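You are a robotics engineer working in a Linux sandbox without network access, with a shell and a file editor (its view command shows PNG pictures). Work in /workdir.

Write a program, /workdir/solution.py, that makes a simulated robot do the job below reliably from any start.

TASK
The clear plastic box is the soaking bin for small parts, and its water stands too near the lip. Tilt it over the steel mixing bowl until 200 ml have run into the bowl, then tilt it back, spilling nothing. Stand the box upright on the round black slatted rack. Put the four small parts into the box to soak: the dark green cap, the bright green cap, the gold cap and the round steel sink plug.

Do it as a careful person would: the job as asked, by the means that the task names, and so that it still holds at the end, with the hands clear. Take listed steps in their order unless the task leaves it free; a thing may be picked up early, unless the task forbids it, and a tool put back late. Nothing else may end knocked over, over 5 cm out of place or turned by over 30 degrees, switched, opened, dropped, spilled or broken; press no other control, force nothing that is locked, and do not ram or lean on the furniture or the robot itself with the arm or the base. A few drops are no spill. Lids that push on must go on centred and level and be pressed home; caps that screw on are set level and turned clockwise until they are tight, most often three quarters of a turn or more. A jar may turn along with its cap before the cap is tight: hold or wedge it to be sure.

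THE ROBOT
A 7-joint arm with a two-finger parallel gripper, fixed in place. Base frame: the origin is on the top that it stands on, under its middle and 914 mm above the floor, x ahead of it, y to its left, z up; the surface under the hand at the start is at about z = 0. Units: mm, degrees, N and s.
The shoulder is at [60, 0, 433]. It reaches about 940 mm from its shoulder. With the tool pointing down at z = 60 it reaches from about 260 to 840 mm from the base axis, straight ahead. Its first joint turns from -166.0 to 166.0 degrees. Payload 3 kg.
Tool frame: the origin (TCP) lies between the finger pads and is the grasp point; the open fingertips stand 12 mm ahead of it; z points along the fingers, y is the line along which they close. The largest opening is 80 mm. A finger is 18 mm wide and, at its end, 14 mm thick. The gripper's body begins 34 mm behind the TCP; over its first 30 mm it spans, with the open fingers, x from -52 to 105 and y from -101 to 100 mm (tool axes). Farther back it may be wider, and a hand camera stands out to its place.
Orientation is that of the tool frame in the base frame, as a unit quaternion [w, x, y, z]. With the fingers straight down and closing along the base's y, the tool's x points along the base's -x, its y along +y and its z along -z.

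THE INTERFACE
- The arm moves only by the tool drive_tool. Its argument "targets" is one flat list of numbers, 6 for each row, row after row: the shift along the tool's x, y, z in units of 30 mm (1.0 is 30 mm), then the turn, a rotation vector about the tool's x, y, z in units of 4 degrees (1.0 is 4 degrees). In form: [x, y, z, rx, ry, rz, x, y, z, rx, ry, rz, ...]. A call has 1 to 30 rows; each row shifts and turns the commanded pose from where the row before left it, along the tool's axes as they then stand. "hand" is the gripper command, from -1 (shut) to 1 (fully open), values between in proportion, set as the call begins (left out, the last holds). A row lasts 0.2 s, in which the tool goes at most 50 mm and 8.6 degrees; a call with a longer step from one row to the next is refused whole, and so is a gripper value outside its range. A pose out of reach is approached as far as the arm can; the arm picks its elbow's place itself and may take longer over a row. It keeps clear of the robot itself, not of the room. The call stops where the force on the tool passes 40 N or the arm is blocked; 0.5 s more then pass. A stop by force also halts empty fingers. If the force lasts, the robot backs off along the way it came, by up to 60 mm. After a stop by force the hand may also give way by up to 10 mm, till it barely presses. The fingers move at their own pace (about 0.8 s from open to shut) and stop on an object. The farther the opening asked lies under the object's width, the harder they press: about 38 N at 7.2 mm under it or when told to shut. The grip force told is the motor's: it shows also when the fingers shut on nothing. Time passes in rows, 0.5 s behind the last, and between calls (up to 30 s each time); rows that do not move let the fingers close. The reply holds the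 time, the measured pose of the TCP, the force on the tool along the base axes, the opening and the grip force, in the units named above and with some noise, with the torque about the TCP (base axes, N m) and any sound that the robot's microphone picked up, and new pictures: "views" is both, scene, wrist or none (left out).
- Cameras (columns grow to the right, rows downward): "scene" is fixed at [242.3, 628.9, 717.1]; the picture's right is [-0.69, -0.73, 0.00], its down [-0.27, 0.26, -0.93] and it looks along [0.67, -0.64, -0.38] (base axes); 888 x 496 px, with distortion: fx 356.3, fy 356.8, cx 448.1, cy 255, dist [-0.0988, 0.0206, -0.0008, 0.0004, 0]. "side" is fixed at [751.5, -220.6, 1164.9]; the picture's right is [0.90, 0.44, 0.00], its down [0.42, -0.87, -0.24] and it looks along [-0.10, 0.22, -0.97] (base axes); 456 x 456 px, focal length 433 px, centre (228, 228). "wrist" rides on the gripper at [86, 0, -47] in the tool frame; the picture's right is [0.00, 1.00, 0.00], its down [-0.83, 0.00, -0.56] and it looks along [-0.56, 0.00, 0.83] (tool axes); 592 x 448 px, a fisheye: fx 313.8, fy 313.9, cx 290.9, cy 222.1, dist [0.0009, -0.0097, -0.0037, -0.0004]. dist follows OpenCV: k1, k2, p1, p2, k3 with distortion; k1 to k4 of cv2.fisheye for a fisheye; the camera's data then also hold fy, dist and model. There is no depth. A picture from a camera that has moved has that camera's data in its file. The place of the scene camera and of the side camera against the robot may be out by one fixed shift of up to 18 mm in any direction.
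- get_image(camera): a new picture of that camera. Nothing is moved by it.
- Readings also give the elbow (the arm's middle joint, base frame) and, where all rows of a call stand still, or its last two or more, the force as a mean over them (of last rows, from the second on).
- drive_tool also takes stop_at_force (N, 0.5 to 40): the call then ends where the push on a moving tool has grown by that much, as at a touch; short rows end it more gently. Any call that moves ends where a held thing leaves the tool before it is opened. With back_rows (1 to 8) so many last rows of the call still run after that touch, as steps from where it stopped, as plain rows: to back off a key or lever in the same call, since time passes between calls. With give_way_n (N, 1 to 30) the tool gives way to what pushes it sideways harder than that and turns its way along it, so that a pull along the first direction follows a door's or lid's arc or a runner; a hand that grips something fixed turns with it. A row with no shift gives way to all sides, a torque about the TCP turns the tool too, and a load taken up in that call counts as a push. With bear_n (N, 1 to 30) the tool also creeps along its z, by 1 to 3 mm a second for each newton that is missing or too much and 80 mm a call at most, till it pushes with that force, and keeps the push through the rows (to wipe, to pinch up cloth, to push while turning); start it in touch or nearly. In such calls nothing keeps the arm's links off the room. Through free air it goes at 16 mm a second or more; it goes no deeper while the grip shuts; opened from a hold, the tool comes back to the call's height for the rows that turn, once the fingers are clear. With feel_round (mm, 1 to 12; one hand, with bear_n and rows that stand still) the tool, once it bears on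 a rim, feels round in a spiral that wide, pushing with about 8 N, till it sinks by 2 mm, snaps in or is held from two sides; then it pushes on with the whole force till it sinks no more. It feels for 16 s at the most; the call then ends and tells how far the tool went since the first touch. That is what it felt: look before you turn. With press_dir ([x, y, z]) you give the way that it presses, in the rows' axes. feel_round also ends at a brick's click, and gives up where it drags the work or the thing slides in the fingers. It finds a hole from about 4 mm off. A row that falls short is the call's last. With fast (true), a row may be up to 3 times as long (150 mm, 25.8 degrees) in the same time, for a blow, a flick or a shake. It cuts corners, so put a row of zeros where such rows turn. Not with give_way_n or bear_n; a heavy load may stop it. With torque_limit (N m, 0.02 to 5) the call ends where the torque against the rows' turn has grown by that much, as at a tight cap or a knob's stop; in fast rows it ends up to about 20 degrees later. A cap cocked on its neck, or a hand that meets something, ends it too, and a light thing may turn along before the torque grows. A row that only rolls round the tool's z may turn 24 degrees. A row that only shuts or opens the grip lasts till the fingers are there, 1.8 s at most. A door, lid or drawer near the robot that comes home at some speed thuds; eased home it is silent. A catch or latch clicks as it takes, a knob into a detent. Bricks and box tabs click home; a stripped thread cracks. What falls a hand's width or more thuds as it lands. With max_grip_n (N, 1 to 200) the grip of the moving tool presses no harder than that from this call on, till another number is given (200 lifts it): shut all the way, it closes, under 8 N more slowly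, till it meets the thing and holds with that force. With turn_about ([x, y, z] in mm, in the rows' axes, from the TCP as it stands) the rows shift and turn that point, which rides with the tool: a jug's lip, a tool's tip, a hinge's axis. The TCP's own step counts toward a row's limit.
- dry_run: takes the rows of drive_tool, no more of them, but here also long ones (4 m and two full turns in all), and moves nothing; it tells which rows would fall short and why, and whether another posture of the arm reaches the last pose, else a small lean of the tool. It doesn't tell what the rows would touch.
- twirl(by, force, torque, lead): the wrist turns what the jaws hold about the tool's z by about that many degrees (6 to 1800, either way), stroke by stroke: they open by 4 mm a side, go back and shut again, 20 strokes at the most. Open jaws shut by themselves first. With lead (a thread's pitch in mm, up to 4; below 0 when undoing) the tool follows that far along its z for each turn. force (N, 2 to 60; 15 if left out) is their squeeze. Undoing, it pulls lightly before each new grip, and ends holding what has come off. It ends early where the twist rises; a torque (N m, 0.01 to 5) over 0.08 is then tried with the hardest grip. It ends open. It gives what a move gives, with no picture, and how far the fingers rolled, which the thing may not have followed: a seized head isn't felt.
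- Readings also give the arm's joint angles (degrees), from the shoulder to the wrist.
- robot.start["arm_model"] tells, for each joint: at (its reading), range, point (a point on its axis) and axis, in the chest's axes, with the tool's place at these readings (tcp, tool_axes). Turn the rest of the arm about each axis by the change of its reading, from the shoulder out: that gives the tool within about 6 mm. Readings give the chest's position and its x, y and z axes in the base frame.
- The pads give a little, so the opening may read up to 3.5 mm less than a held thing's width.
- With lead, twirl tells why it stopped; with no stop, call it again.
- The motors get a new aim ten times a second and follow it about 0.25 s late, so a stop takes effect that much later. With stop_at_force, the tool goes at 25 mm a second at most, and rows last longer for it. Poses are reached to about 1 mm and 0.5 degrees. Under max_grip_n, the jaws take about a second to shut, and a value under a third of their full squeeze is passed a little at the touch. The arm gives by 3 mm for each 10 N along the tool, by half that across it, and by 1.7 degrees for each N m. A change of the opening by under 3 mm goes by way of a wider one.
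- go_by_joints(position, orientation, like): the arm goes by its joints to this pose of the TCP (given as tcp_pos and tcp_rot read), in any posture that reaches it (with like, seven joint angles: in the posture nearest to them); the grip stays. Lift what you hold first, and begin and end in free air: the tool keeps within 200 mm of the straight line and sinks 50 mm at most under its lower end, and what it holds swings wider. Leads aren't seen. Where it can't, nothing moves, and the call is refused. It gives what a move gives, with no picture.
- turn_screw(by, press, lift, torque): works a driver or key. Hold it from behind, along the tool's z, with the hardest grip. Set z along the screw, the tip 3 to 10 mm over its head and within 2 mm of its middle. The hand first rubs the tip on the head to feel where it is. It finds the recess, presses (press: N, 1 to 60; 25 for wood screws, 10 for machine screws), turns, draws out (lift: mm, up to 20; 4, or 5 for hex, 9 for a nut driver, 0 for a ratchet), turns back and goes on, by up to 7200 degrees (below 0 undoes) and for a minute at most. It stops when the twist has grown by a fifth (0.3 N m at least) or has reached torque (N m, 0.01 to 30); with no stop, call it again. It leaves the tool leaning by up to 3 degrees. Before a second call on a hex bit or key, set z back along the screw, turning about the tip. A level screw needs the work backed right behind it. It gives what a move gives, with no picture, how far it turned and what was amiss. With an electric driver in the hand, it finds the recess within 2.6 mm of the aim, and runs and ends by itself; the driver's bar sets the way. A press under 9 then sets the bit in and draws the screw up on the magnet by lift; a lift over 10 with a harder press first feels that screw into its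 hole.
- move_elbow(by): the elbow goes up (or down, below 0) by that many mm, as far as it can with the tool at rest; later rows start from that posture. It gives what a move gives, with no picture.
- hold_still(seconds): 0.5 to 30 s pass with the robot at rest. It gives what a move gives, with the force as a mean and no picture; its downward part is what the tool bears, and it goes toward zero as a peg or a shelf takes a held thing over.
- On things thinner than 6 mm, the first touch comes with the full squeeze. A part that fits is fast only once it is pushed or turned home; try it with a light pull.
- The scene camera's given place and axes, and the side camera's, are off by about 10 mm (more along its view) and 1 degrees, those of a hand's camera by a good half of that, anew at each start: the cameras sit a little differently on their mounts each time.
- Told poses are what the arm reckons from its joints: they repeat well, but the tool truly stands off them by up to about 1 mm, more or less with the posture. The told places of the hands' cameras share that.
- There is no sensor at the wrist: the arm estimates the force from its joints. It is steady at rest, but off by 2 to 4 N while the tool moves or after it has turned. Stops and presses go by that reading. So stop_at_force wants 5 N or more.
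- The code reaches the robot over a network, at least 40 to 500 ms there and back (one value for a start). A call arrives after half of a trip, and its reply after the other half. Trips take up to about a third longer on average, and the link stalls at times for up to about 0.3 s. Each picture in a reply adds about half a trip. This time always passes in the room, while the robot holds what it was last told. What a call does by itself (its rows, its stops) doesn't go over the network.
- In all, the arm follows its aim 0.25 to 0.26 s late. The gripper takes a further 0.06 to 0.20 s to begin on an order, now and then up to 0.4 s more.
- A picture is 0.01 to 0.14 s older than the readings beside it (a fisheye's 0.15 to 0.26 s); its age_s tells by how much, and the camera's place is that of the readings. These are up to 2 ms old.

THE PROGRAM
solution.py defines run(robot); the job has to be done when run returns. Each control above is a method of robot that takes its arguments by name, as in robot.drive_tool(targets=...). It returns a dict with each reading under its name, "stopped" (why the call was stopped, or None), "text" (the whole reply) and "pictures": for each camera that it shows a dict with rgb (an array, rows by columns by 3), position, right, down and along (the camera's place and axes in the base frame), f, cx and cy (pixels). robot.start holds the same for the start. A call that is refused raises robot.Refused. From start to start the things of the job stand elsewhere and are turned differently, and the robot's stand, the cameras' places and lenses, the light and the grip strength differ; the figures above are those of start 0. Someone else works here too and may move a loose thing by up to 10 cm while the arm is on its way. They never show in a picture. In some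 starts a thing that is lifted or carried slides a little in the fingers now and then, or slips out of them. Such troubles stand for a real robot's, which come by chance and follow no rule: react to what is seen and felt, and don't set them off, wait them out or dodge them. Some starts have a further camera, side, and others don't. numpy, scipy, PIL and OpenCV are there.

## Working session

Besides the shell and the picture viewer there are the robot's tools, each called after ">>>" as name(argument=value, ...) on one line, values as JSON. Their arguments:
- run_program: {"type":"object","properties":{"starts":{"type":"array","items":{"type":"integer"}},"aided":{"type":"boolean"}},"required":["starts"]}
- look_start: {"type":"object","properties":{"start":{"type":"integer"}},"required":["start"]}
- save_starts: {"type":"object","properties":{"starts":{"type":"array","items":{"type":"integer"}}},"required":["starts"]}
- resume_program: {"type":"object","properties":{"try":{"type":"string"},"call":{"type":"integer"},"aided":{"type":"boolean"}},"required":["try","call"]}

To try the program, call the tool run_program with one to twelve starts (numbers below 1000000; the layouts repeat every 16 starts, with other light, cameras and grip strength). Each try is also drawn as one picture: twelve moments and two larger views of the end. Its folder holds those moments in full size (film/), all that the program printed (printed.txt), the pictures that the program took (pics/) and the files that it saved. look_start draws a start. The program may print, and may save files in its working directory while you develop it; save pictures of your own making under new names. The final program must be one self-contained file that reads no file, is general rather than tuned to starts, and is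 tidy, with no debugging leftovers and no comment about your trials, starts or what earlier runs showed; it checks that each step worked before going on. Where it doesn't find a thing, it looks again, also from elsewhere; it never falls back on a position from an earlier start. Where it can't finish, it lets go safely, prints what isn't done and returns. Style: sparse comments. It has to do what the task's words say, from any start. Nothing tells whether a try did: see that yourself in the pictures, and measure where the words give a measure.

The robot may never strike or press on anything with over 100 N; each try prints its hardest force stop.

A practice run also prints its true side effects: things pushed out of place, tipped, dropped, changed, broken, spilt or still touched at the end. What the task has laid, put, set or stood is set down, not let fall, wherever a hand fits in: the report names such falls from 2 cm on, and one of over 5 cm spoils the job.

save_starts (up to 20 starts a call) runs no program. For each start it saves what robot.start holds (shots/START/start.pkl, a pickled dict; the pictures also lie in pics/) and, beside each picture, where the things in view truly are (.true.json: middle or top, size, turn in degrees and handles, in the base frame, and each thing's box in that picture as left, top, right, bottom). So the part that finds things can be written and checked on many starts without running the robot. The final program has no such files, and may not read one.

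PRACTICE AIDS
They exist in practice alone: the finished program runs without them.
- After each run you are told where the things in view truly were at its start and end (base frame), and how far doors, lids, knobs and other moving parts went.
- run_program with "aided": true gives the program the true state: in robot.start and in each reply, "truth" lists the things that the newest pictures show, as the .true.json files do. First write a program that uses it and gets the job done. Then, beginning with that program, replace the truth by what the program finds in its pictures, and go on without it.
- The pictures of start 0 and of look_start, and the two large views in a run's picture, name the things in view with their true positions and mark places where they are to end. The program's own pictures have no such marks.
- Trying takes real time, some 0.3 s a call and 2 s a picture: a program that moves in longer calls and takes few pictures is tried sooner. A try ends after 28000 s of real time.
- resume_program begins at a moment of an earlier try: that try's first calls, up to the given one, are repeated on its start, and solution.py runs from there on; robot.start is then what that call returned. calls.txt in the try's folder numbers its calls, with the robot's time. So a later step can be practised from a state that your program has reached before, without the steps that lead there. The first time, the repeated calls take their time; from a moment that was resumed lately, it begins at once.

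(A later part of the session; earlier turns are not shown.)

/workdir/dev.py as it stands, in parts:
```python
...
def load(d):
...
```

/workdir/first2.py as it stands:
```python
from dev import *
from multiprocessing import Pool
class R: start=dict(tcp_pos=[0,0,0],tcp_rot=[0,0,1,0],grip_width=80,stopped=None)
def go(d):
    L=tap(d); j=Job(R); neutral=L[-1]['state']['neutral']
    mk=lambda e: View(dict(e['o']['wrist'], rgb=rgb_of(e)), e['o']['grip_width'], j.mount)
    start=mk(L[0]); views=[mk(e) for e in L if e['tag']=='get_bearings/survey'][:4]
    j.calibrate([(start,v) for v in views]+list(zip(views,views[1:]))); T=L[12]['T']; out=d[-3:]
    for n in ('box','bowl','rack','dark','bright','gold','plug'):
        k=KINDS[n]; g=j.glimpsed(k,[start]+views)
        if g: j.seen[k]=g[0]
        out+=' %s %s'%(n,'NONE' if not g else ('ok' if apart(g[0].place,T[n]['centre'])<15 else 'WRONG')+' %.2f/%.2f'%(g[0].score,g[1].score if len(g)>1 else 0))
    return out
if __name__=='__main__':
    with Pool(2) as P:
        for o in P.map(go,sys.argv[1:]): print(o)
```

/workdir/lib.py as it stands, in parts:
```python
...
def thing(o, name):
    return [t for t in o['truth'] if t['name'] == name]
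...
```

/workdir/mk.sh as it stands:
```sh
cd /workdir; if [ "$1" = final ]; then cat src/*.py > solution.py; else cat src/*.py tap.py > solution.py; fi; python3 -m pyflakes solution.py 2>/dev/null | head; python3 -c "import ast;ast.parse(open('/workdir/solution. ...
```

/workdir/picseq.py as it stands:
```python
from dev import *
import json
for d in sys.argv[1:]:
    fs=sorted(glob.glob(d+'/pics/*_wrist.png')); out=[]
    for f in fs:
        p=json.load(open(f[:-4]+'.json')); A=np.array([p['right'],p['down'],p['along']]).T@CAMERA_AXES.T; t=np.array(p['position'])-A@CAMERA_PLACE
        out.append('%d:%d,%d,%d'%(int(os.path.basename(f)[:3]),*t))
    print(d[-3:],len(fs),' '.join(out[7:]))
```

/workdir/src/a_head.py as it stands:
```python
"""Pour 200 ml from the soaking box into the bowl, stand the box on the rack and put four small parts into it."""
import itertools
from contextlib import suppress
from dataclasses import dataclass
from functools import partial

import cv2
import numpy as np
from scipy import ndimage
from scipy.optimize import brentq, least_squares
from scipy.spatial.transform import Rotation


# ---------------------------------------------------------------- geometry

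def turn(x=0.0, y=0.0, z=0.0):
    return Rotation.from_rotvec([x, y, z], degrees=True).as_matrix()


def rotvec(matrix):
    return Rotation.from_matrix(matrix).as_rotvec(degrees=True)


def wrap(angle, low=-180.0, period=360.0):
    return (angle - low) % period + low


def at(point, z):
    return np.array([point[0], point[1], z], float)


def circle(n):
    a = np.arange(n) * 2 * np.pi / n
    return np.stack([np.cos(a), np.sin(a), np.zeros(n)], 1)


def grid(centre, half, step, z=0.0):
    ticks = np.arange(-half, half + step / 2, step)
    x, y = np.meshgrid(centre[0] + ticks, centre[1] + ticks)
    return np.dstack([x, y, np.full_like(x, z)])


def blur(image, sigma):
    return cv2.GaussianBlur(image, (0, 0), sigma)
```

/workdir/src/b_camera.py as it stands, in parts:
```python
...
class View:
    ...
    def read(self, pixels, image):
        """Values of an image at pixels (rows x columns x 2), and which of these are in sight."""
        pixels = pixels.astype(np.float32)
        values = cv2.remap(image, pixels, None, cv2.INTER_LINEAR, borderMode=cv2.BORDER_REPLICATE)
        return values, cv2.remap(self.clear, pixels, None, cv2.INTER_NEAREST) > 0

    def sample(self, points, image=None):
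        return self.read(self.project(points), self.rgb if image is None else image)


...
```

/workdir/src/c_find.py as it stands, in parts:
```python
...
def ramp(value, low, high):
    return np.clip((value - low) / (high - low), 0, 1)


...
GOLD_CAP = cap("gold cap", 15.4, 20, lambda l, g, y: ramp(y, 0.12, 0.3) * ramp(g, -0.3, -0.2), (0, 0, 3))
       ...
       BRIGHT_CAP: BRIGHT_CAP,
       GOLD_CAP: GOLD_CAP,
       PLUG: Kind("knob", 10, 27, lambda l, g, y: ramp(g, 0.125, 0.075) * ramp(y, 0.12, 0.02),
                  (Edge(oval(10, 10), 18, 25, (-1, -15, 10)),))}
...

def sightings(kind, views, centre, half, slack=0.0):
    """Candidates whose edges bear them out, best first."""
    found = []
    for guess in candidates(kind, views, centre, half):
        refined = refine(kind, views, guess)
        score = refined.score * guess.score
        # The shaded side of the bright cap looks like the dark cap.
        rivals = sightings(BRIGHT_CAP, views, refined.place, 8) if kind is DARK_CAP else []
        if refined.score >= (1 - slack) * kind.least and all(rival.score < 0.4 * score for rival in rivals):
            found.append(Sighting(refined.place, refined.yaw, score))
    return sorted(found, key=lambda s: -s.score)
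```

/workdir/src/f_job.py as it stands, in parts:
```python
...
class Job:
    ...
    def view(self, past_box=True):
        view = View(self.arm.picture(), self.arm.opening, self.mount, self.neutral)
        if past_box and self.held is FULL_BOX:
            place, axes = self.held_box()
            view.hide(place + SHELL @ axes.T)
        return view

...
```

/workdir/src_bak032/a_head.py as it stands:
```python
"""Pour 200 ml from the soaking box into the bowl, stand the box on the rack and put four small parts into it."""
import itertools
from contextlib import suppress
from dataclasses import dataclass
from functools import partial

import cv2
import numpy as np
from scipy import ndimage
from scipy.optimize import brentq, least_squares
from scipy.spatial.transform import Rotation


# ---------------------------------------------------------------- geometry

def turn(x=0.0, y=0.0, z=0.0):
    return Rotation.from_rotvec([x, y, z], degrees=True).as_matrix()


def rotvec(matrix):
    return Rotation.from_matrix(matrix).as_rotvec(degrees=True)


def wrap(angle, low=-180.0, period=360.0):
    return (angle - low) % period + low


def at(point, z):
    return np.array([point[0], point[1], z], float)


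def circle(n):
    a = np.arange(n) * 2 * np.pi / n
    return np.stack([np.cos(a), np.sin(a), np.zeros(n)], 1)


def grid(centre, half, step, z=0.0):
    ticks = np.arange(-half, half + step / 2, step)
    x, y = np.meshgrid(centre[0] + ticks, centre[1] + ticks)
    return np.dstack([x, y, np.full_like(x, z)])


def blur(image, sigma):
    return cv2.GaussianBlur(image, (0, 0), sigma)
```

```bash
cd /workdir && python3 - <<'E'
import pickle, numpy as np
O=pickle.load(open('alone.pkl','rb'))
for tag in 'survey','close':
    print(tag)
    for x in sorted([x for x in O if x[0]==tag and not x[2]], key=lambda x:-x[3])[:28]:
        print('  ',x[1],round(float(x[3]),2),np.round(x[4],2).tolist(),x[5])
    t=[x for x in O if x[0]==tag and x[2]]
    print('true',len(t),np.percentile([x[3] for x in t],[0,10,50]), np.max([x[4] for x in t],axis=0))
E
```

```text
survey
   225 0.56 [9, 9, 9, 9, 9, 9] [90, -261]
   235 0.55 [9, 9, 9, 9, 9, 9] [129, -237]
   225 0.55 [9, 9, 9, 9, 9, 9] [89, -262]
   235 0.47 [9, 9, 9, 9, 9, 9] [129, -236]
   234 0.47 [9, 9, 9, 9, 9, 9] [88, -256]
   235 0.44 [9, 9, 9, 9, 9, 9] [126, -191]
   235 0.43 [9, 9, 9, 9, 9, 9] [126, -192]
   227 0.4 [9, 9, 9, 9, 9, 9] [123, -190]
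   227 0.4 [9, 9, 9, 9, 9, 9] [122, -191]
   226 0.39 [9, 9, 9, 9, 9, 9] [130, -193]
   209 0.38 [9, 9, 9, 9, 9, 9] [88, -273]
   231 0.36 [0.42, 0.42, 0.36, 0.36, 0.32, 0.32] [10, -226]
   227 0.36 [9, 9, 9, 9, 9, 9] [128, -239]
   227 0.35 [9, 9, 9, 9, 9, 9] [132, -238]
   227 0.34 [0.44, 0.44, 0.39, 0.37, 0.32, 0.31] [131, -189]
   226 0.33 [0.59, 0.59, 0.48, 0.48, 9.0, 9.0] [134, -237]
   236 0.33 [9, 9, 9, 9, 9, 9] [124, -243]
   220 0.26 [9, 9, 9, 9, 9, 9] [-102, -430]
   235 0.23 [9, 9, 9, 9, 9, 9] [-101, -435]
   235 0.22 [9, 9, 9, 9, 9, 9] [-99, -435]
   214 0.21 [0.22, 0.22, 0.3, 0.3, 0.31, 0.31] [139, -299]
   211 0.21 [0.1, 0.1, 0.09, 0.09, 0.05, 0.05] [213, -563]
   210 0.2 [0.09, 0.09, 0.08, 0.08, 0.05, 0.05] [214, -565]
   227 0.2 [0.1, 0.1, 0.08, 0.08, 0.05, 0.05] [211, -564]
   220 0.2 [0.1, 0.1, 0.08, 0.08, 0.05, 0.05] [209, -563]
   214 0.2 [0.22, 0.22, 0.29, 0.29, 0.3, 0.3] [139, -299]
   212 0.19 [0.24, 0.24, 0.31, 0.31, 0.31, 0.31] [137, -299]
   212 0.19 [0.26, 0.26, 0.31, 0.31, 0.32, 0.32] [137, -299]
true 46 [0.42827299 0.52138215 0.61627612] [0.11296326 0.03765442 0.         0.         0.         0.        ]
close
   227 0.36 [0.6, 0.6, 0.46, 0.46, 0.34, 0.34] [123, -225]
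   227 0.36 [0.6, 0.6, 0.46, 0.46, 0.34, 0.34] [123, -225]
   225 0.34 [0.58, 0.58, 0.47, 0.47, 0.37, 0.37] [100, -264]
   235 0.34 [0.55, 0.55, 0.44, 0.44, 0.32, 0.32] [128, -227]
   235 0.34 [0.57, 0.57, 0.46, 0.46, 0.34, 0.34] [130, -226]
   227 0.32 [0.57, 0.57, 0.46, 0.46, 0.34, 0.34] [131, -228]
   225 0.31 [0.44, 0.44, 0.34, 0.34, 0.31, 0.31] [99, -223]
   231 0.3 [0.56, 0.56, 0.44, 0.44, 0.33, 0.33] [-19, -252]
   227 0.3 [0.44, 0.44, 0.39, 0.39, 0.32, 0.32] [131, -188]
   235 0.29 [0.5, 0.5, 0.42, 0.42, 0.33, 0.33] [129, -235]
   227 0.29 [0.5, 0.5, 0.42, 0.42, 0.33, 0.33] [126, -237]
   235 0.29 [0.5, 0.5, 0.42, 0.42, 0.33, 0.33] [128, -235]
   231 0.28 [0.59, 0.59, 0.49, 0.49, 0.37, 0.37] [-13, -257]
   235 0.28 [0.44, 0.44, 0.39, 0.39, 0.32, 0.32] [133, -187]
   231 0.27 [0.4, 0.4, 0.34, 0.34, 0.28, 0.28] [12, -225]
   225 0.27 [0.53, 0.53, 0.44, 0.44, 0.36, 0.36] [94, -219]
   231 0.27 [0.53, 0.53, 0.42, 0.42, 0.31, 0.31] [-28, -258]
   225 0.27 [0.52, 0.52, 0.44, 0.44, 0.33, 0.33] [95, -273]
   235 0.25 [0.56, 0.56, 0.42, 0.42, 0.31, 0.31] [131, -182]
   235 0.25 [0.45, 0.45, 0.37, 0.37, 0.33, 0.33] [133, -186]
   225 0.25 [0.54, 0.49, 0.43, 0.38, 0.31, 0.31] [99, -223]
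   212 0.25 [9, 9, 9, 9, 9, 9] [741, -305]
   231 0.24 [0.59, 0.59, 0.46, 0.46, 0.33, 0.33] [11, -220]
   227 0.24 [0.6, 0.6, 0.46, 0.46, 0.31, 0.31] [126, -185]
   231 0.24 [9, 9, 9, 9, 9, 9] [193, -235]
   231 0.23 [0.58, 0.58, 0.45, 0.45, 0.35, 0.35] [-22, -260]
   235 0.23 [0.57, 0.57, 0.44, 0.44, 0.32, 0.32] [128, -182]
   227 0.22 [0.63, 0.63, 0.58, 0.58, 0.54, 0.54] [139, -206]
true 60 [0.23962653 0.32550208 0.37633699] [0. 0. 0. 0. 0. 0.]
```

```bash
cd /workdir && cp -r src src_bak040 && python3 - <<'E'
import re
p='src/c_find.py'; s=open(p).read()
s=s.replace('''       GOLD_CAP: GOLD_CAP,
''','''       GOLD_CAP: replace(GOLD_CAP, name="wet cap"),
''')
s=s.replace('''def sightings(kind, views, centre, half, slack=0.0):''','''def stands_alone(kind, views, place):
    """From 1, where the kind's colour ends all round the place, to 0, where it runs on as on a larger thing."""
    ring = place + 2.1 * kind.radius * circle(36) + [0, 0, kind.height / 2]
    samples = [view.sample(ring[None], view.soft) for view in views]
    shares = [kind.colour(*values[clear].T).mean() for values, clear in samples if clear.mean() > 0.8]
    return ramp(np.mean(shares), 0.3, 0.05) if shares else 0.4


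def sightings(kind, views, centre, half, slack=0.0):''')
s=s.replace('''        score = refined.score * guess.score
''','''        score = refined.score * guess.score * (stands_alone(kind, views, refined.place) if kind is GOLD_CAP else 1)
''')
open(p,'w').write(s)
p='src/a_head.py'; s=open(p).read()
s=s.replace('from dataclasses import dataclass','from dataclasses import dataclass, replace')
open(p,'w').write(s)
E
diff -r src src_bak040; time python3 first2.py runs/03[0123]_* ; time python3 alike.py
```

```text
diff -r src/a_head.py src_bak040/a_head.py
4c4
< from dataclasses import dataclass, replace
---
> from dataclasses import dataclass
diff -r src/c_find.py src_bak040/c_find.py
75c75
<        GOLD_CAP: replace(GOLD_CAP, name="wet cap"),
---
>        GOLD_CAP: GOLD_CAP,
171,178d170
< def stands_alone(kind, views, place):
<     """From 1, where the kind's colour ends all round the place, to 0, where it runs on as on a larger thing."""
<     ring = place + 2.1 * kind.radius * circle(36) + [0, 0, kind.height / 2]
<     samples = [view.sample(ring[None], view.soft) for view in views]
<     shares = [kind.colour(*values[clear].T).mean() for values, clear in samples if clear.mean() > 0.8]
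<     return ramp(np.mean(shares), 0.3, 0.05) if shares else 0.4
< 
< 
184c176
<         score = refined.score * guess.score * (stands_alone(kind, views, refined.place) if kind is GOLD_CAP else 1)
---
>         score = refined.score * guess.score
208 box ok 0.43/0.00 bowl ok 0.55/0.22 rack ok 0.61/0.00 dark ok 0.57/0.00 bright ok 0.68/0.04 gold ok 0.71/0.07 plug ok 0.34/0.16
209 box ok 0.49/0.00 bowl ok 0.48/0.00 rack ok 0.58/0.00 dark ok 0.59/0.00 bright ok 0.65/0.00 gold ok 0.69/0.16 plug ok 0.48/0.10
210 box ok 0.60/0.00 bowl ok 0.69/0.00 rack ok 0.62/0.00 dark ok 0.62/0.00 bright ok 0.67/0.06 gold ok 0.71/0.18 plug ok 0.62/0.08
211 box ok 0.51/0.00 bowl ok 0.56/0.00 rack ok 0.59/0.00 dark ok 0.58/0.00 bright ok 0.55/0.05 gold ok 0.59/0.18 plug ok 0.56/0.07
212 box ok 0.51/0.00 bowl ok 0.52/0.31 rack ok 0.58/0.00 dark ok 0.47/0.02 bright ok 0.66/0.00 gold ok 0.77/0.00 plug ok 0.43/0.24
213 box ok 0.42/0.00 bowl ok 0.50/0.00 rack ok 0.60/0.00 dark ok 0.54/0.03 bright ok 0.65/0.00 gold ok 0.50/0.00 plug ok 0.49/0.10
214 box ok 0.48/0.00 bowl ok 0.57/0.33 rack ok 0.54/0.00 dark ok 0.41/0.00 bright ok 0.66/0.00 gold ok 0.76/0.00 plug ok 0.50/0.29
215 box ok 0.44/0.00 bowl ok 0.54/0.00 rack ok 0.34/0.00 dark ok 0.60/0.03 bright ok 0.67/0.04 gold ok 0.49/0.00 plug ok 0.65/0.12
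217 box ok 0.51/0.00 bowl ok 0.56/0.25 rack NONE dark ok 0.57/0.03 bright ok 0.70/0.00 gold ok 0.69/0.07 plug ok 0.60/0.13
218 box ok 0.54/0.00 bowl ok 0.66/0.00 rack ok 0.60/0.00 dark ok 0.51/0.04 bright ok 0.63/0.00 gold ok 0.56/0.07 plug ok 0.66/0.00
219 box ok 0.44/0.00 bowl ok 0.53/0.00 rack ok 0.55/0.00 dark ok 0.49/0.03 bright ok 0.55/0.00 gold ok 0.65/0.15 plug ok 0.59/0.11
220 box ok 0.46/0.00 bowl ok 0.63/0.00 rack ok 0.62/0.00 dark ok 0.55/0.00 bright ok 0.63/0.04 gold ok 0.61/0.17 plug ok 0.45/0.17
224 box ok 0.44/0.00 bowl ok 0.55/0.15 rack ok 0.60/0.00 dark ok 0.58/0.00 bright ok 0.67/0.04 gold ok 0.60/0.00 plug ok 0.40/0.10
225 box ok 0.51/0.00 bowl ok 0.43/0.00 rack ok 0.61/0.00 dark ok 0.61/0.00 bright ok 0.67/0.04 gold ok 0.70/0.23 plug ok 0.47/0.00
226 box ok 0.46/0.00 bowl ok 0.60/0.00 rack ok 0.59/0.00 dark ok 0.51/0.00 bright ok 0.59/0.04 gold ok 0.67/0.16 plug ok 0.64/0.17
231 box ok 0.45/0.00 bowl ok 0.45/0.17 rack ok 0.56/0.00 dark ok 0.55/0.00 bright ok 0.61/0.04 gold ok 0.43/0.00 plug ok 0.64/0.12
233 box ok 0.49/0.00 bowl ok 0.57/0.22 rack ok 0.60/0.00 dark ok 0.56/0.06 bright ok 0.67/0.04 gold ok 0.55/0.00 plug ok 0.54/0.09
234 box ok 0.43/0.00 bowl ok 0.58/0.23 rack ok 0.60/0.00 dark ok 0.54/0.00 bright ok 0.67/0.00 gold ok 0.69/0.19 plug ok 0.54/0.15
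227 box ok 0.51/0.00 bowl ok 0.65/0.00 rack ok 0.59/0.00 dark ok 0.61/0.00 bright ok 0.66/0.05 gold ok 0.55/0.16 plug ok 0.47/0.12
228 box ok 0.49/0.00 bowl ok 0.47/0.27 rack ok 0.56/0.00 dark ok 0.46/0.00 bright ok 0.65/0.00 gold ok 0.60/0.02 plug ok 0.50/0.07
229 box ok 0.45/0.00 bowl ok 0.56/0.16 rack ok 0.58/0.00 dark ok 0.58/0.00 bright ok 0.63/0.05 gold ok 0.53/0.00 plug ok 0.55/0.08
230 box ok 0.49/0.00 bowl ok 0.49/0.25 rack ok 0.55/0.00 dark ok 0.46/0.00 bright ok 0.66/0.00 gold ok 0.55/0.00 plug ok 0.55/0.14
233 box ok 0.48/0.00 bowl ok 0.57/0.00 rack ok 0.60/0.00 dark ok 0.55/0.06 bright ok 0.66/0.04 gold ok 0.55/0.00 plug ok 0.54/0.09
247 box ok 0.37/0.00 bowl ok 0.58/0.00 rack ok 0.57/0.00 dark ok 0.56/0.00 bright ok 0.62/0.05 gold ok 0.52/0.00 plug ok 0.59/0.16
233 box ok 0.49/0.00 bowl ok 0.57/0.00 rack ok 0.60/0.00 dark ok 0.55/0.06 bright ok 0.66/0.00 gold ok 0.55/0.00 plug ok 0.54/0.09
235 box ok 0.47/0.00 bowl ok 0.56/0.00 rack ok 0.56/0.00 dark ok 0.56/0.00 bright ok 0.61/0.00 gold ok 0.61/0.18 plug ok 0.57/0.14
236 box ok 0.39/0.00 bowl ok 0.56/0.00 rack ok 0.61/0.00 dark ok 0.57/0.00 bright ok 0.62/0.05 gold ok 0.71/0.17 plug ok 0.52/0.15
237 box ok 0.52/0.00 bowl ok 0.61/0.00 rack ok 0.57/0.00 dark ok 0.55/0.03 bright ok 0.63/0.03 gold ok 0.67/0.00 plug ok 0.43/0.15
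238 box ok 0.49/0.00 bowl ok 0.45/0.00 rack ok 0.57/0.00 dark ok 0.51/0.00 bright ok 0.63/0.00 gold ok 0.66/0.00 plug ok 0.48/0.07
239 box ok 0.45/0.00 bowl ok 0.59/0.27 rack ok 0.59/0.00 dark ok 0.43/0.00 bright ok 0.68/0.00 gold ok 0.63/0.02 plug ok 0.57/0.16
dark 1 true 17 [0.37 0.47 0.56] false accepted 0 [('235', 28, [349, 362], 0.18), ('227', 86, [349, 362], 0.14), ('235', 34, [126, -509], 0.12), ('225', 28, [314, 327], 0.11)]
dark 2 true 9 [0.45 0.47 0.55] false accepted 0 []
bright 1 true 10 [0.58 0.6  0.66] false accepted 0 []
bright 2 true 5 [0.6  0.62 0.66] false accepted 0 []
gold 1 true 17 [0.31 0.36 0.66] false accepted 0 [('212', 66, [143, -300], 0.13), ('227', 46, [210, -567], 0.11), ('227', 70, [388, -38], 0.11), ('212', 74, [741, -305], 0.1), ('231', 66, [300, -299], 0.1), ('227', 54, [107, -472], 0.1), ('227', 46, [111, -478], 0.1)]
gold 2 true 10 [0.31 0.43 0.57] false accepted 1 [('212', 66, [143, -300], 0.13), ('227', 70, [388, -37], 0.11), ('235', 40, [115, -479], 0.11), ('227', 46, [210, -567], 0.1), ('231', 66, [300, -299], 0.1), ('227', 54, [107, -472], 0.1), ('214', 66, [147, -297], 0.09)]
plug 1 true 14 [0.36 0.36 0.4 ] false accepted 0 [('235', 28, [472, 366], 0.2), ('225', 28, [451, 335], 0.19), ('231', 62, [363, -186], 0.18), ('225', 28, [323, 304], 0.18), ('214', 78, [613, -256], 0.17), ('212', 82, [430, -2], 0.17), ('235', 34, [47, -270], 0.17)]
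plug 2 true 7 [0.31 0.31 0.38] false accepted 2 [('214', 78, [613, -256], 0.17), ('227', 42, [-294, -156], 0.15), ('227', 78, [656, 290], 0.14), ('227', 82, [657, 384], 0.14), ('227', 42, [-294, -156], 0.14), ('227', 50, [44, -275], 0.12), ('231', 46, [-111, -228], 0.11)]
bowl 1 true 3 [0.36 0.42 0.66] false accepted 0 [('227', 58, [361, -307], 0.28), ('231', 54, [140, -453], 0.26), ('212', 42, [-55, -488], 0.25), ('227', 62, [380, -320], 0.25), ('231', 62, [133, -419], 0.22), ('212', 62, [21, -418], 0.22), ('214', 62, [52, -432], 0.21)]
bowl 2 true 1 [0.71 0.71 0.71] false accepted 1 [('214', 66, [75, -442], 0.21)]
rack 1 true 21 [0.33 0.42 0.54] false accepted 0 []
rack 2 true 12 [0.37 0.45 0.55] false accepted 0 []
box 1 true 20 [0.4  0.42 0.53] false accepted 2 [('214', 58, [81, -490], 0.4), ('212', 58, [81, -493], 0.39)]
box 2 true 11 [0.38 0.42 0.55] false accepted 0 []
real	3m21.182s
user	6m7.290s
sys	0m14.666s

real	1m31.412s
user	2m57.297s
sys	0m0.432s
```

```bash
cd /workdir && sh mk.sh final && awk 'length>120' solution.py | wc -l && wc -l solution.py && grep -n -i -E "truth|debug|open\(|pickle|start [0-9]|trial" solution.py; cp solution.py final_040.py
```

```text
0
1099 solution.py
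```

>>> run_program(starts=[320,321,322,323,324,325,326,327])

```text
start 320: the program ran to its end; ended at 321 s after 134 calls; force stops 0; side effects: none; picture: runs/040_start320/film.png
truly, at the start (base frame, mm): food box middle [666.0, -204.0, 30.0], turned 171.0 degrees; steel mixing bowl middle [967.0, -53.0, 63.0], turned -94.0 degrees; trivet middle [360.0, -136.0, 9.0], turned 15.0 degrees; green bottle cap middle [720.0, 0.0, 8.0], turned 180.0 degrees; plug middle [614.0, -22.0, 14.0], turned 32.0 degrees; lid middle [500.0, 10.0, 10.0], turned 180.0 degrees; lid middle [400.0, 20.0, 9.0], turned 180.0 degrees
truly, at the end (base frame, mm): food box middle [356.0, -136.0, 48.0], turned -159.0 degrees; steel mixing bowl middle [967.0, -53.0, 63.0], turned -94.0 degrees; trivet middle [360.0, -136.0, 9.0], turned 15.0 degrees; green bottle cap middle [310.0, -145.0, 30.0], turned 80.0 degrees; plug middle [384.0, -125.0, 41.0], turned -69.0 degrees; lid middle [334.0, -127.0, 32.0], turned -161.0 degrees; lid middle [344.0, -160.0, 31.0], turned -180.0 degrees; white enamel bowl middle [125.0, -265.0, 39.0], turned 180.0 degrees

start 321: the program ran to its end; ended at 389 s after 134 calls; force stops 0; side effects: none; picture: runs/040_start321/film.png
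truly, at the start (base frame, mm): food box middle [488.0, 259.0, 30.0], turned -49.0 degrees; steel mixing bowl middle [735.0, 576.0, 63.0], turned -128.0 degrees; trivet middle [341.0, 119.0, 9.0], turned -145.0 degrees; green bottle cap middle [474.0, 474.0, 8.0], turned -135.0 degrees; plug middle [544.0, 422.0, 14.0], turned -153.0 degrees; lid middle [311.0, 325.0, 10.0], turned -135.0 degrees; lid middle [233.0, 262.0, 9.0], turned -135.0 degrees
truly, at the end (base frame, mm): food box middle [338.0, 117.0, 48.0], turned -143.0 degrees; steel mixing bowl middle [735.0, 576.0, 63.0], turned -128.0 degrees; trivet middle [341.0, 119.0, 9.0], turned -145.0 degrees; green bottle cap middle [303.0, 89.0, 30.0], turned -130.0 degrees; plug middle [360.0, 134.0, 45.0], turned -92.0 degrees; lid middle [312.0, 116.0, 32.0], turned -77.0 degrees; lid middle [332.0, 90.0, 31.0], turned 131.0 degrees; white enamel bowl middle [240.0, -134.0, 39.0], turned -135.0 degrees; butcher block board middle [711.0, -18.0, 19.0], turned -135.0 degrees

start 322: the program ran to its end; ended at 375 s after 134 calls; force stops 0; side effects: none; picture: runs/040_start322/film.png
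truly, at the start (base frame, mm): food box middle [537.0, 324.0, 30.0], turned 20.0 degrees; steel mixing bowl middle [665.0, 644.0, 63.0], turned -14.0 degrees; trivet middle [320.0, 160.0, 9.0], turned 39.0 degrees; green bottle cap middle [509.0, 509.0, 8.0], turned -135.0 degrees; plug middle [304.0, 453.0, 14.0], turned 46.0 degrees; lid middle [346.0, 361.0, 10.0], turned -135.0 degrees; lid middle [269.0, 297.0, 9.0], turned -135.0 degrees
truly, at the end (base frame, mm): food box middle [319.0, 161.0, 48.0], turned 46.0 degrees; steel mixing bowl middle [665.0, 644.0, 63.0], turned -14.0 degrees; trivet middle [320.0, 160.0, 9.0], turned 39.0 degrees; green bottle cap middle [284.0, 131.0, 30.0], turned 129.0 degrees; plug middle [338.0, 181.0, 44.0], turned 92.0 degrees; lid middle [292.0, 158.0, 32.0], turned 53.0 degrees; lid middle [316.0, 135.0, 31.0], turned 53.0 degrees; white enamel bowl middle [276.0, -99.0, 39.0], turned -135.0 degrees

start 323: the program ran to its end; ended at 336 s after 134 calls; force stops 0; side effects: none; picture: runs/040_start323/film.png
truly, at the start (base frame, mm): food box middle [551.0, 289.0, 30.0], turned 25.0 degrees; steel mixing bowl middle [639.0, 624.0, 63.0], turned 45.0 degrees; trivet middle [347.0, 149.0, 9.0], turned 37.0 degrees; green bottle cap middle [509.0, 509.0, 8.0], turned -135.0 degrees; plug middle [357.0, 466.0, 14.0], turned 78.0 degrees; lid middle [346.0, 361.0, 10.0], turned -135.0 degrees; lid middle [269.0, 297.0, 9.0], turned -135.0 degrees
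truly, at the end (base frame, mm): food box middle [342.0, 147.0, 48.0], turned 59.0 degrees; steel mixing bowl middle [639.0, 624.0, 63.0], turned 45.0 degrees; trivet middle [347.0, 149.0, 9.0], turned 37.0 degrees; green bottle cap middle [318.0, 106.0, 30.0], turned 151.0 degrees; plug middle [358.0, 172.0, 39.0], turned 145.0 degrees; lid middle [318.0, 139.0, 32.0], turned -38.0 degrees; lid middle [346.0, 119.0, 31.0], turned -135.0 degrees; white enamel bowl middle [276.0, -99.0, 39.0], turned -135.0 degrees

start 324: the program ran to its end; ended at 327 s after 134 calls; force stops 0; side effects: none; picture: runs/040_start324/film.png
truly, at the start (base frame, mm): food box middle [607.0, -184.0, 30.0], turned -98.0 degrees; steel mixing bowl middle [878.0, -116.0, 63.0], turned -89.0 degrees; trivet middle [356.0, -157.0, 9.0], turned -89.0 degrees; green bottle cap middle [620.0, 0.0, 8.0], turned 180.0 degrees; plug middle [362.0, 101.0, 14.0], turned -12.0 degrees; lid middle [400.0, 10.0, 10.0], turned 180.0 degrees; lid middle [300.0, 20.0, 9.0], turned 180.0 degrees
truly, at the end (base frame, mm): food box middle [352.0, -159.0, 48.0], turned -164.0 degrees; steel mixing bowl middle [878.0, -116.0, 63.0], turned -89.0 degrees; trivet middle [356.0, -157.0, 9.0], turned -89.0 degrees; green bottle cap middle [308.0, -169.0, 30.0], turned 60.0 degrees; plug middle [380.0, -151.0, 41.0], turned -134.0 degrees; lid middle [328.0, -149.0, 32.0], turned -180.0 degrees; lid middle [339.0, -181.0, 31.0], turned 84.0 degrees; white enamel bowl middle [25.0, -265.0, 39.0], turned 180.0 degrees; butcher block board middle [440.0, -515.0, 19.0], turned 180.0 degrees

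start 325: the program ran to its end; ended at 331 s after 134 calls; force stops 0; side effects: none; picture: runs/040_start325/film.png
truly, at the start (base frame, mm): food box middle [731.0, -173.0, 30.0], turned 92.0 degrees; steel mixing bowl middle [972.0, -28.0, 63.0], turned -30.0 degrees; trivet middle [413.0, -112.0, 9.0], turned 180.0 degrees; green bottle cap middle [770.0, 0.0, 8.0], turned 180.0 degrees; plug middle [514.0, 95.0, 14.0], turned -33.0 degrees; lid middle [550.0, 10.0, 10.0], turned 180.0 degrees; lid middle [450.0, 20.0, 9.0], turned 180.0 degrees
truly, at the end (base frame, mm): food box middle [413.0, -109.0, 48.0], turned -3.0 degrees; steel mixing bowl middle [972.0, -28.0, 63.0], turned -30.0 degrees; trivet middle [413.0, -112.0, 9.0], turned 180.0 degrees; green bottle cap middle [368.0, -104.0, 30.0], turned -96.0 degrees; plug middle [442.0, -111.0, 36.0], turned 14.0 degrees; lid middle [395.0, -92.0, 32.0], turned 8.0 degrees; lid middle [393.0, -125.0, 31.0], turned -13.0 degrees; white enamel bowl middle [175.0, -265.0, 39.0], turned 180.0 degrees

start 326: the program ran to its end; ended at 355 s after 125 calls; force stops 0; side effects: none; picture: runs/040_start326/film.png
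truly, at the start (base frame, mm): food box middle [630.0, -128.0, 30.0], turned -48.0 degrees; steel mixing bowl middle [884.0, -95.0, 63.0], turned -5.0 degrees; trivet middle [310.0, -170.0, 9.0], turned 88.0 degrees; green bottle cap middle [620.0, 0.0, 8.0], turned 180.0 degrees; plug middle [484.0, 77.0, 14.0], turned 27.0 degrees; lid middle [400.0, 10.0, 10.0], turned 180.0 degrees; lid middle [300.0, 20.0, 9.0], turned 180.0 degrees
truly, at the end (base frame, mm): food box middle [304.0, -167.0, 48.0], turned 176.0 degrees; steel mixing bowl middle [884.0, -95.0, 63.0], turned -5.0 degrees; trivet middle [310.0, -170.0, 9.0], turned 88.0 degrees; green bottle cap middle [621.0, 0.0, 8.0], turned -177.0 degrees; plug middle [332.0, -169.0, 36.0], turned 72.0 degrees; lid middle [285.0, -150.0, 32.0], turned -124.0 degrees; lid middle [283.0, -183.0, 31.0], turned 80.0 degrees; white enamel bowl middle [25.0, -265.0, 39.0], turned 180.0 degrees; butcher block board middle [440.0, -515.0, 19.0], turned 180.0 degrees; kataifi pastry strip middle [420.0, -592.0, 126.0]; kataifi pastry strip middle [421.0, -589.0, 114.0]
Not done: soaking the dark green cap, as the arm was held up (stopped in row 1: the held thing left the tool; the commanded pose is now the measured one).

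start 327: the program ran to its end; ended at 337 s after 135 calls; force stops 0; side effects: none; picture: runs/040_start327/film.png
truly, at the start (base frame, mm): food box middle [742.0, -203.0, 30.0], turned -180.0 degrees; steel mixing bowl middle [970.0, -100.0, 63.0], turned 180.0 degrees; trivet middle [266.0, -52.0, 9.0], turned -13.0 degrees; green bottle cap middle [770.0, 0.0, 8.0], turned 180.0 degrees; plug middle [606.0, 91.0, 14.0], turned -80.0 degrees; lid middle [550.0, 10.0, 10.0], turned 180.0 degrees; lid middle [450.0, 20.0, 9.0], turned 180.0 degrees
truly, at the end (base frame, mm): food box middle [284.0, -53.0, 48.0], turned 77.0 degrees; steel mixing bowl middle [970.0, -100.0, 63.0], turned 180.0 degrees; trivet middle [266.0, -52.0, 9.0], turned -13.0 degrees; green bottle cap middle [295.0, -10.0, 30.0], turned -6.0 degrees; plug middle [277.0, -82.0, 41.0], turned 48.0 degrees; lid middle [304.0, -38.0, 32.0], turned 136.0 degrees; lid middle [270.0, -33.0, 31.0], turned 177.0 degrees; white enamel bowl middle [175.0, -265.0, 39.0], turned 180.0 degrees; lemon middle [-10.0, -240.0, 29.0], turned -150.0 degrees; peeled shrimp middle [125.0, -448.0, 13.0]
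```

```bash
cd /workdir && ls runs/040_start326 runs/040_start326/pics | head -70; cat runs/040_start326/printed.txt; sed -n 50,90p runs/040_start326/calls.txt | cut -c1-260; cat src/d_motion.py
```

```text
runs/040_start326:
calls.txt
film
film.png
pics
printed.txt
solution.py

runs/040_start326/pics:
000_scene.json
000_scene.png
000_side.json
000_side.png
000_wrist.json
000_wrist.png
002_wrist.json
002_wrist.png
005_wrist.json
005_wrist.png
007_wrist.json
007_wrist.png
010_wrist.json
010_wrist.png
013_wrist.json
013_wrist.png
015_wrist.json
015_wrist.png
018_wrist.json
018_wrist.png
021_wrist.json
021_wrist.png
024_wrist.json
024_wrist.png
028_wrist.json
028_wrist.png
031_wrist.json
031_wrist.png
040_wrist.json
040_wrist.png
055_wrist.json
055_wrist.png
058_wrist.json
058_wrist.png
062_wrist.json
062_wrist.png
072_wrist.json
072_wrist.png
074_wrist.json
074_wrist.png
078_wrist.json
078_wrist.png
080_wrist.json
080_wrist.png
089_wrist.json
089_wrist.png
092_wrist.json
092_wrist.png
095_wrist.json
095_wrist.png
101_wrist.json
101_wrist.png
110_wrist.json
110_wrist.png
113_wrist.json
113_wrist.png
116_wrist.json
116_wrist.png
118_wrist.json
118_wrist.png
124_wrist.json
Not done: soaking the dark green cap, as the arm was held up (stopped in row 1: the held thing left the tool; the commanded pose is now the measured one).
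50 172.7 s drive_tool
51 173.8 s drive_tool
52 176.4 s go_by_joints
53 177.4 s drive_tool
54 179.9 s go_by_joints
55 182.6 s drive_tool
56 183.7 s drive_tool
57 189.0 s drive_tool
58 190.2 s drive_tool
59 194.3 s drive_tool
60 196.7 s drive_tool
61 199.5 s drive_tool
62 200.7 s drive_tool
63 202.7 s drive_tool
64 204.6 s go_by_joints
65 205.8 s drive_tool
66 208.2 s go_by_joints
67 211.2 s drive_tool
68 212.4 s drive_tool
69 217.5 s drive_tool
70 218.6 s drive_tool
71 222.6 s drive_tool
72 225.0 s drive_tool
73 228.1 s drive_tool
74 230.7 s go_by_joints
75 231.8 s drive_tool
76 233.8 s drive_tool
77 235.8 s drive_tool
78 240.2 s drive_tool
79 243.6 s drive_tool
80 246.0 s drive_tool
81 248.5 s drive_tool
82 250.6 s drive_tool
83 251.7 s drive_tool
84 254.4 s go_by_joints
85 255.6 s drive_tool
86 258.1 s go_by_joints
87 261.1 s drive_tool
88 262.2 s drive_tool
89 267.3 s drive_tool
90 268.4 s drive_tool

# ---------------------------------------------------------------- moving

SHOULDER = np.array([60.0, 0.0, 433.0])
DOWN = np.diag([-1.0, 1.0, -1.0])
YAW_RANGE = (-110.0, 200.0)     # of the hand against its bearing
SPAN = 712.0                    # from shoulder to wrist
FARTHEST = 830.0                # from shoulder to a thing on the counter
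FOLDED = (172.0, -29.0)         # elbow and wrist


class NotDone(Exception):
    pass


class Slipped(NotDone):
    pass


def bearing(point):
    return np.degrees(np.arctan2(point[1], point[0] - SHOULDER[0]))


def apart(first, second):
    return np.hypot(first[0] - second[0], first[1] - second[1])


def polar(azimuth, radius, z):
    return at(SHOULDER, z) + turn(z=azimuth)[:, 0] * radius


def pointing(yaw, lean=0.0):
    return turn(z=yaw) @ turn(y=-lean) @ DOWN


def coordinates(place, axes):
    """Bearing, radius, height, yaw against the bearing and the two angles of lean."""
    azimuth = bearing(place)
    local = turn(z=-azimuth) @ axes @ DOWN
    lean = np.cross([0, 0, 1], local[:, 2])
    lean *= np.degrees(np.arccos(min(local[2, 2], 1.0))) / max(np.linalg.norm(lean), 1e-9)
    yaw = wrap(rotvec(turn(*-lean) @ local)[2], np.mean(YAW_RANGE) - 180)
    return np.array([azimuth, apart(place, SHOULDER), place[2], yaw, lean[0], lean[1]])


def pose_at(azimuth, radius, z, yaw, lean_x, lean_y):
    return polar(azimuth, radius, z), turn(z=azimuth) @ turn(lean_x, lean_y) @ pointing(yaw)


def wrist_span(place, axes):
    hub = (place - SHOULDER) @ axes - [0, 0, 207]
    return np.hypot(np.hypot(hub[0], hub[1]) - 88, hub[2])


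def corner(side, other, opposite):
    return np.degrees(np.arccos((side**2 + other**2 - opposite**2) / (2 * side * other)))


def posture(place, axes):
    """Rough joint angles with the elbow on top."""
    outward = turn(z=bearing(place))[:, 0]
    lean = np.arctan2(-axes[:, 2] @ outward, -axes[2, 2])
    ahead = apart(place, SHOULDER) + 207 * np.sin(lean) - 88 * np.cos(lean)
    above = place[2] - SHOULDER[2] + 207 * np.cos(lean) + 88 * np.sin(lean)
    upper, fore, span = 326.6, 392.8, np.clip(np.hypot(ahead, above), 70, 719)
    shoulder = np.degrees(np.arctan2(ahead, above)) - corner(upper, span, fore) - 14.6
    elbow = 206.8 - corner(upper, fore, span)
    wrist = 180 - shoulder - elbow + np.degrees(lean)
    return np.array([bearing(place), shoulder, 0, elbow, 0, wrist, -coordinates(place, axes)[3]])


def cramp(place, axes):
    """Degrees by which the elbow or the wrist would fold too far."""
    joints = posture(place, axes)
    return max(joints[3] - FOLDED[0], FOLDED[1] - joints[5])


def stretch(place, axes):
    return wrist_span(place, axes) - SPAN


def within_reach(place, axes):
    """The pose, leant about the TCP by as little as the arm needs."""
    for excess, lean in ((cramp, 40), (stretch, -40)):
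        if excess(place, axes) > 0:
            most = turn(z=bearing(place))[:, 1] * lean
            if excess(place, turn(*most) @ axes) < 0:
                most *= brentq(lambda share: excess(place, turn(*share * most) @ axes), 0, 1, xtol=1e-3)
            return place, turn(*most) @ axes
    return place, axes


def paced(path, speed, spin):
    """Poses along path(0..1), in pieces that fit a call and start and end softly. Speeds are per row."""
    marks = np.linspace(0, 1, 61)
    poses = [path(mark) for mark in marks]
    steps = [max(np.linalg.norm(b[0] - a[0]) / speed, np.linalg.norm(rotvec(a[1].T @ b[1])) / spin, 1e-6)
             for a, b in zip(poses, poses[1:])]
    way = np.append(0, np.cumsum(steps))
    count = int(way[-1] // 24) + 1
    rows = np.arange(1, int(np.ceil(way[-1] / count)) + 4)
    pace = np.cumsum(np.minimum(np.minimum(rows, rows[::-1]), 4))
    return [[path(mark) for mark in np.interp((piece + pace / pace[-1]) * way[-1] / count, way, marks)]
            for piece in range(count)]


class Arm:
    def __init__(self, robot):
        self.robot = robot
        self.read(robot.start)

    def read(self, reply):
        self.place = np.array(reply["tcp_pos"], float)
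        self.axes = Rotation.from_quat(np.roll(reply["tcp_rot"], -1)).as_matrix()
        self.opening = reply["grip_width"]
        self.stopped = reply["stopped"]

    def rows(self, poses):
        poses = [(self.place, self.axes), *poses]
        return [float(value) for (place, axes), (to, onto) in zip(poses, poses[1:])
                for value in (*(to - place) @ axes / 30, *rotvec(axes.T @ onto) / 4)]

    def follow(self, path, speed=40.0, spin=7.0, **options):
        """Tells whether the end of the path was reached."""
        for poses in paced(path, speed, spin):
            self.read(self.robot.drive_tool(targets=self.rows(poses), **options))
            if self.stopped or np.linalg.norm(self.place - poses[-1][0]) > 8:
                return False
        return True

    def go(self, place, axes=None, **options):
        start = coordinates(self.place, self.axes)
        end = coordinates(*within_reach(place, self.axes if axes is None else axes))
        return self.follow(lambda t: within_reach(*pose_at(*start + t * (end - start))), **options)

    def swing(self, place, axes):
        """Goes through free air by the joints, which puts the elbow back on top."""
        place, axes = within_reach(place, axes)
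        try:
            self.read(self.robot.go_by_joints(position=place.tolist(), like=posture(place, axes).tolist(),
                                              orientation=np.roll(Rotation.from_matrix(axes).as_quat(), 1).tolist()))
        except self.robot.Refused:
            return self.go(place, axes)
        return not self.stopped

    def feel(self, place, axes=None, force=8.0, speed=5.0, **options):
        return self.go(place, axes, speed=speed, stop_at_force=force, **options)

    def rise(self, z, **options):
        return self.place[2] > z - 5 or self.go(at(self.place, z), **options)

    def grip(self, opening):
        self.read(self.robot.drive_tool(targets=[0.0] * 30, hand=float(np.clip(opening / 40 - 1, -1, 1))))

    def wait(self, seconds):
        self.read(self.robot.hold_still(seconds=seconds))

    def picture(self):
        self.read(reply := self.robot.drive_tool(targets=[0.0] * 6, views="wrist"))
        return reply["pictures"]["wrist"]


# ---------------------------------------------------------------- keeping clear

def clearance(place, axes, opening, obstacles):
    """Room round the hand, and round its way in along its fingers."""
    points = (obstacles - place) @ axes
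    x, y, z = points[:, 0], np.abs(points[:, 1]), points[:, 2]
    body = np.max([np.abs(x) - 52, y - 101, z + 34], axis=0)
    camera = np.max([np.abs(x - 55) - 50, y - 45, z + 34], axis=0)
    fingers = np.max([np.abs(x) - 9, y - opening / 2 - np.interp(z, [-22, -4], [26, 15]), z - 12], axis=0)
    lowest = place[2] + min(axes[2] @ [u, v, -34] for u in (-52, 105) for v in (-101, 101))
    return min(body.min(), camera.min(), fingers.min(), lowest)


def ease_of(place, axes, opening, obstacles, enough=25.0):
    """How well a pose suits the arm; below zero it is a squeeze."""
    _, _, _, yaw, *lean = coordinates(place, axes)
    overdrawn = max(YAW_RANGE[0] - yaw, yaw - YAW_RANGE[1], cramp(place, axes), stretch(place, axes), 0)
    room = min(clearance(place, axes, opening, obstacles), enough)
    return room - 3 * overdrawn - 0.4 * np.linalg.norm(lean) - 0.01 * abs(yaw - 30)


STAND = np.vstack([np.linspace([155, -195, z], [155, 195, z], 27) for z in (75, 102)]
                  + [90 * circle(24) + at(SHOULDER, z) for z in (150, 210)])
```

View /workdir/runs/040_start326/film.png

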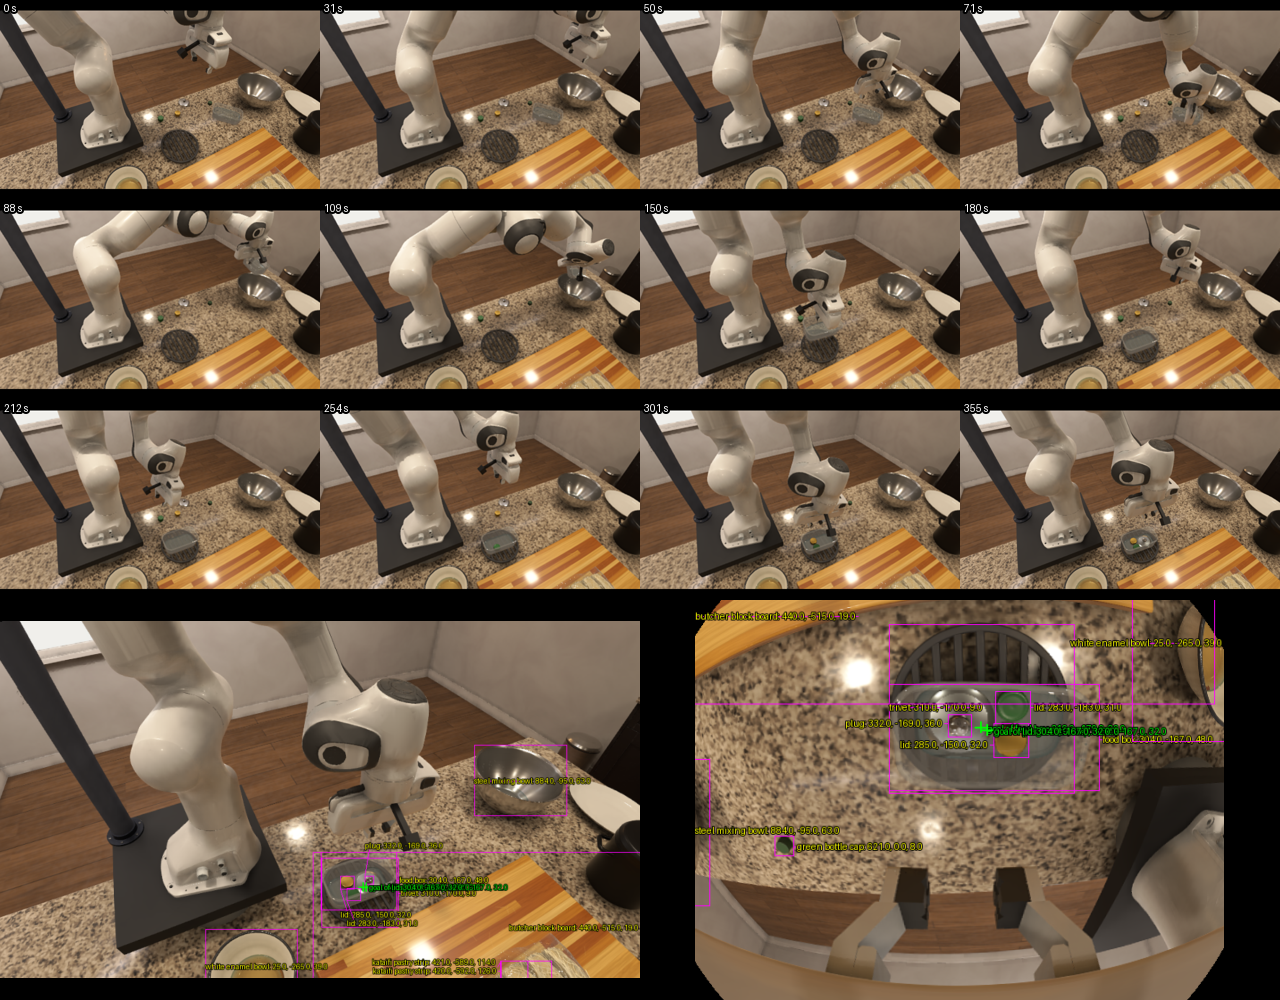

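```bash
cd /workdir && sed -n 50,68p runs/040_start326/calls.txt; head -3 runs/040_start326/calls.txt; python3 picseq.py runs/040_start326 | cut -c1-900; cat tap.py; cat > solution.py <<'E'
def run(robot):
    print(robot.start["text"])
    for _ in range(3):
        print(robot.drive_tool(targets=[0.0] * 6, views="wrist")["text"])
E
```

```text
50 172.7 s drive_tool
51 173.8 s drive_tool
52 176.4 s go_by_joints
53 177.4 s drive_tool
54 179.9 s go_by_joints
55 182.6 s drive_tool
56 183.7 s drive_tool
57 189.0 s drive_tool
58 190.2 s drive_tool
59 194.3 s drive_tool
60 196.7 s drive_tool
61 199.5 s drive_tool
62 200.7 s drive_tool
63 202.7 s drive_tool
64 204.6 s go_by_joints
65 205.8 s drive_tool
66 208.2 s go_by_joints
67 211.2 s drive_tool
68 212.4 s drive_tool
1 2.1 s go_by_joints
2 3.2 s drive_tool
3 5.9 s go_by_joints
326 36 18:600,-118,259 21:600,-116,189 24:601,-118,189 28:594,-159,150 31:598,-155,85 40:860,11,228 55:858,9,186 58:403,-268,256 62:310,-129,99 72:311,-129,174 74:589,3,259 78:620,0,149 80:617,2,69 89:387,25,259 92:300,21,150 95:299,20,70 101:314,-179,174 110:286,-180,174 113:388,10,259 116:399,9,150 118:399,10,70 124:321,-158,174 134:288,-149,174 136:451,72,259 139:480,78,152 142:482,76,72 147:335,-170,174 156:331,-169,173 157:331,-169,173


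# development tap
import inspect, pickle, time, traceback
LOG = []
class Tap:
    def __init__(s, robot):
        s.r = robot; s.start = robot.start; s.Refused = robot.Refused; s.n = 0; s.job = None
        s.note('start', {}, robot.start)
    def note(s, name, kw, o):
        tag = [f.function for f in inspect.stack(0)][2:]
        tag = '/'.join(t for t in tag[:tag.index('run') if 'run' in tag else 0][::-1] if t not in ('call', 'picture', 'follow', 'view', 'attempt', '<lambda>', '<genexpr>', '<listcomp>'))
        d = {k: v for k, v in o.items() if k != 'pictures'}
        if 'wrist' in (o.get('pictures') or {}):
            p = dict(o['pictures']['wrist']); p['png'] = cv2.imencode('.png', p.pop('rgb'))[1].tobytes(); d['wrist'] = p
        j = s.job
        st = {} if j is None else dict(toolmount=1, mount=j.mount.copy(), neutral=j.neutral, held=j.held and j.held.name, hold=(-PINCH[0] @ PINCH[1], PINCH[1].T) if j.held is FULL_BOX else None, box=j.seen[RACKED_BOX].pose() if RACKED_BOX in j.seen else None, seen={k.name: (v.place, v.yaw, v.score) for k, v in j.seen.items()})
        LOG.append(dict(n=s.n, name=name, tag=tag, kw={k: (v if k != 'targets' else len(v) // 6) for k, v in kw.items()}, o=d, state=st, cpu=time.process_time()))
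    def __getattr__(s, name):
        def call(**kw):
            o = getattr(s.r, name)(**kw); s.n += 1; s.note(name, kw, o); return o
        return call
_init = Job.__init__
def _tapped(self, robot):
    _init(self, robot); robot.job = self
Job.__init__ = _tapped
_run = run
def run(robot):
    try:
        _run(Tap(robot))
    except Exception:
        traceback.print_exc(); print(traceback.format_exc()[-900:])
    finally:
        pickle.dump(LOG, open('tap.pkl', 'wb'))
```

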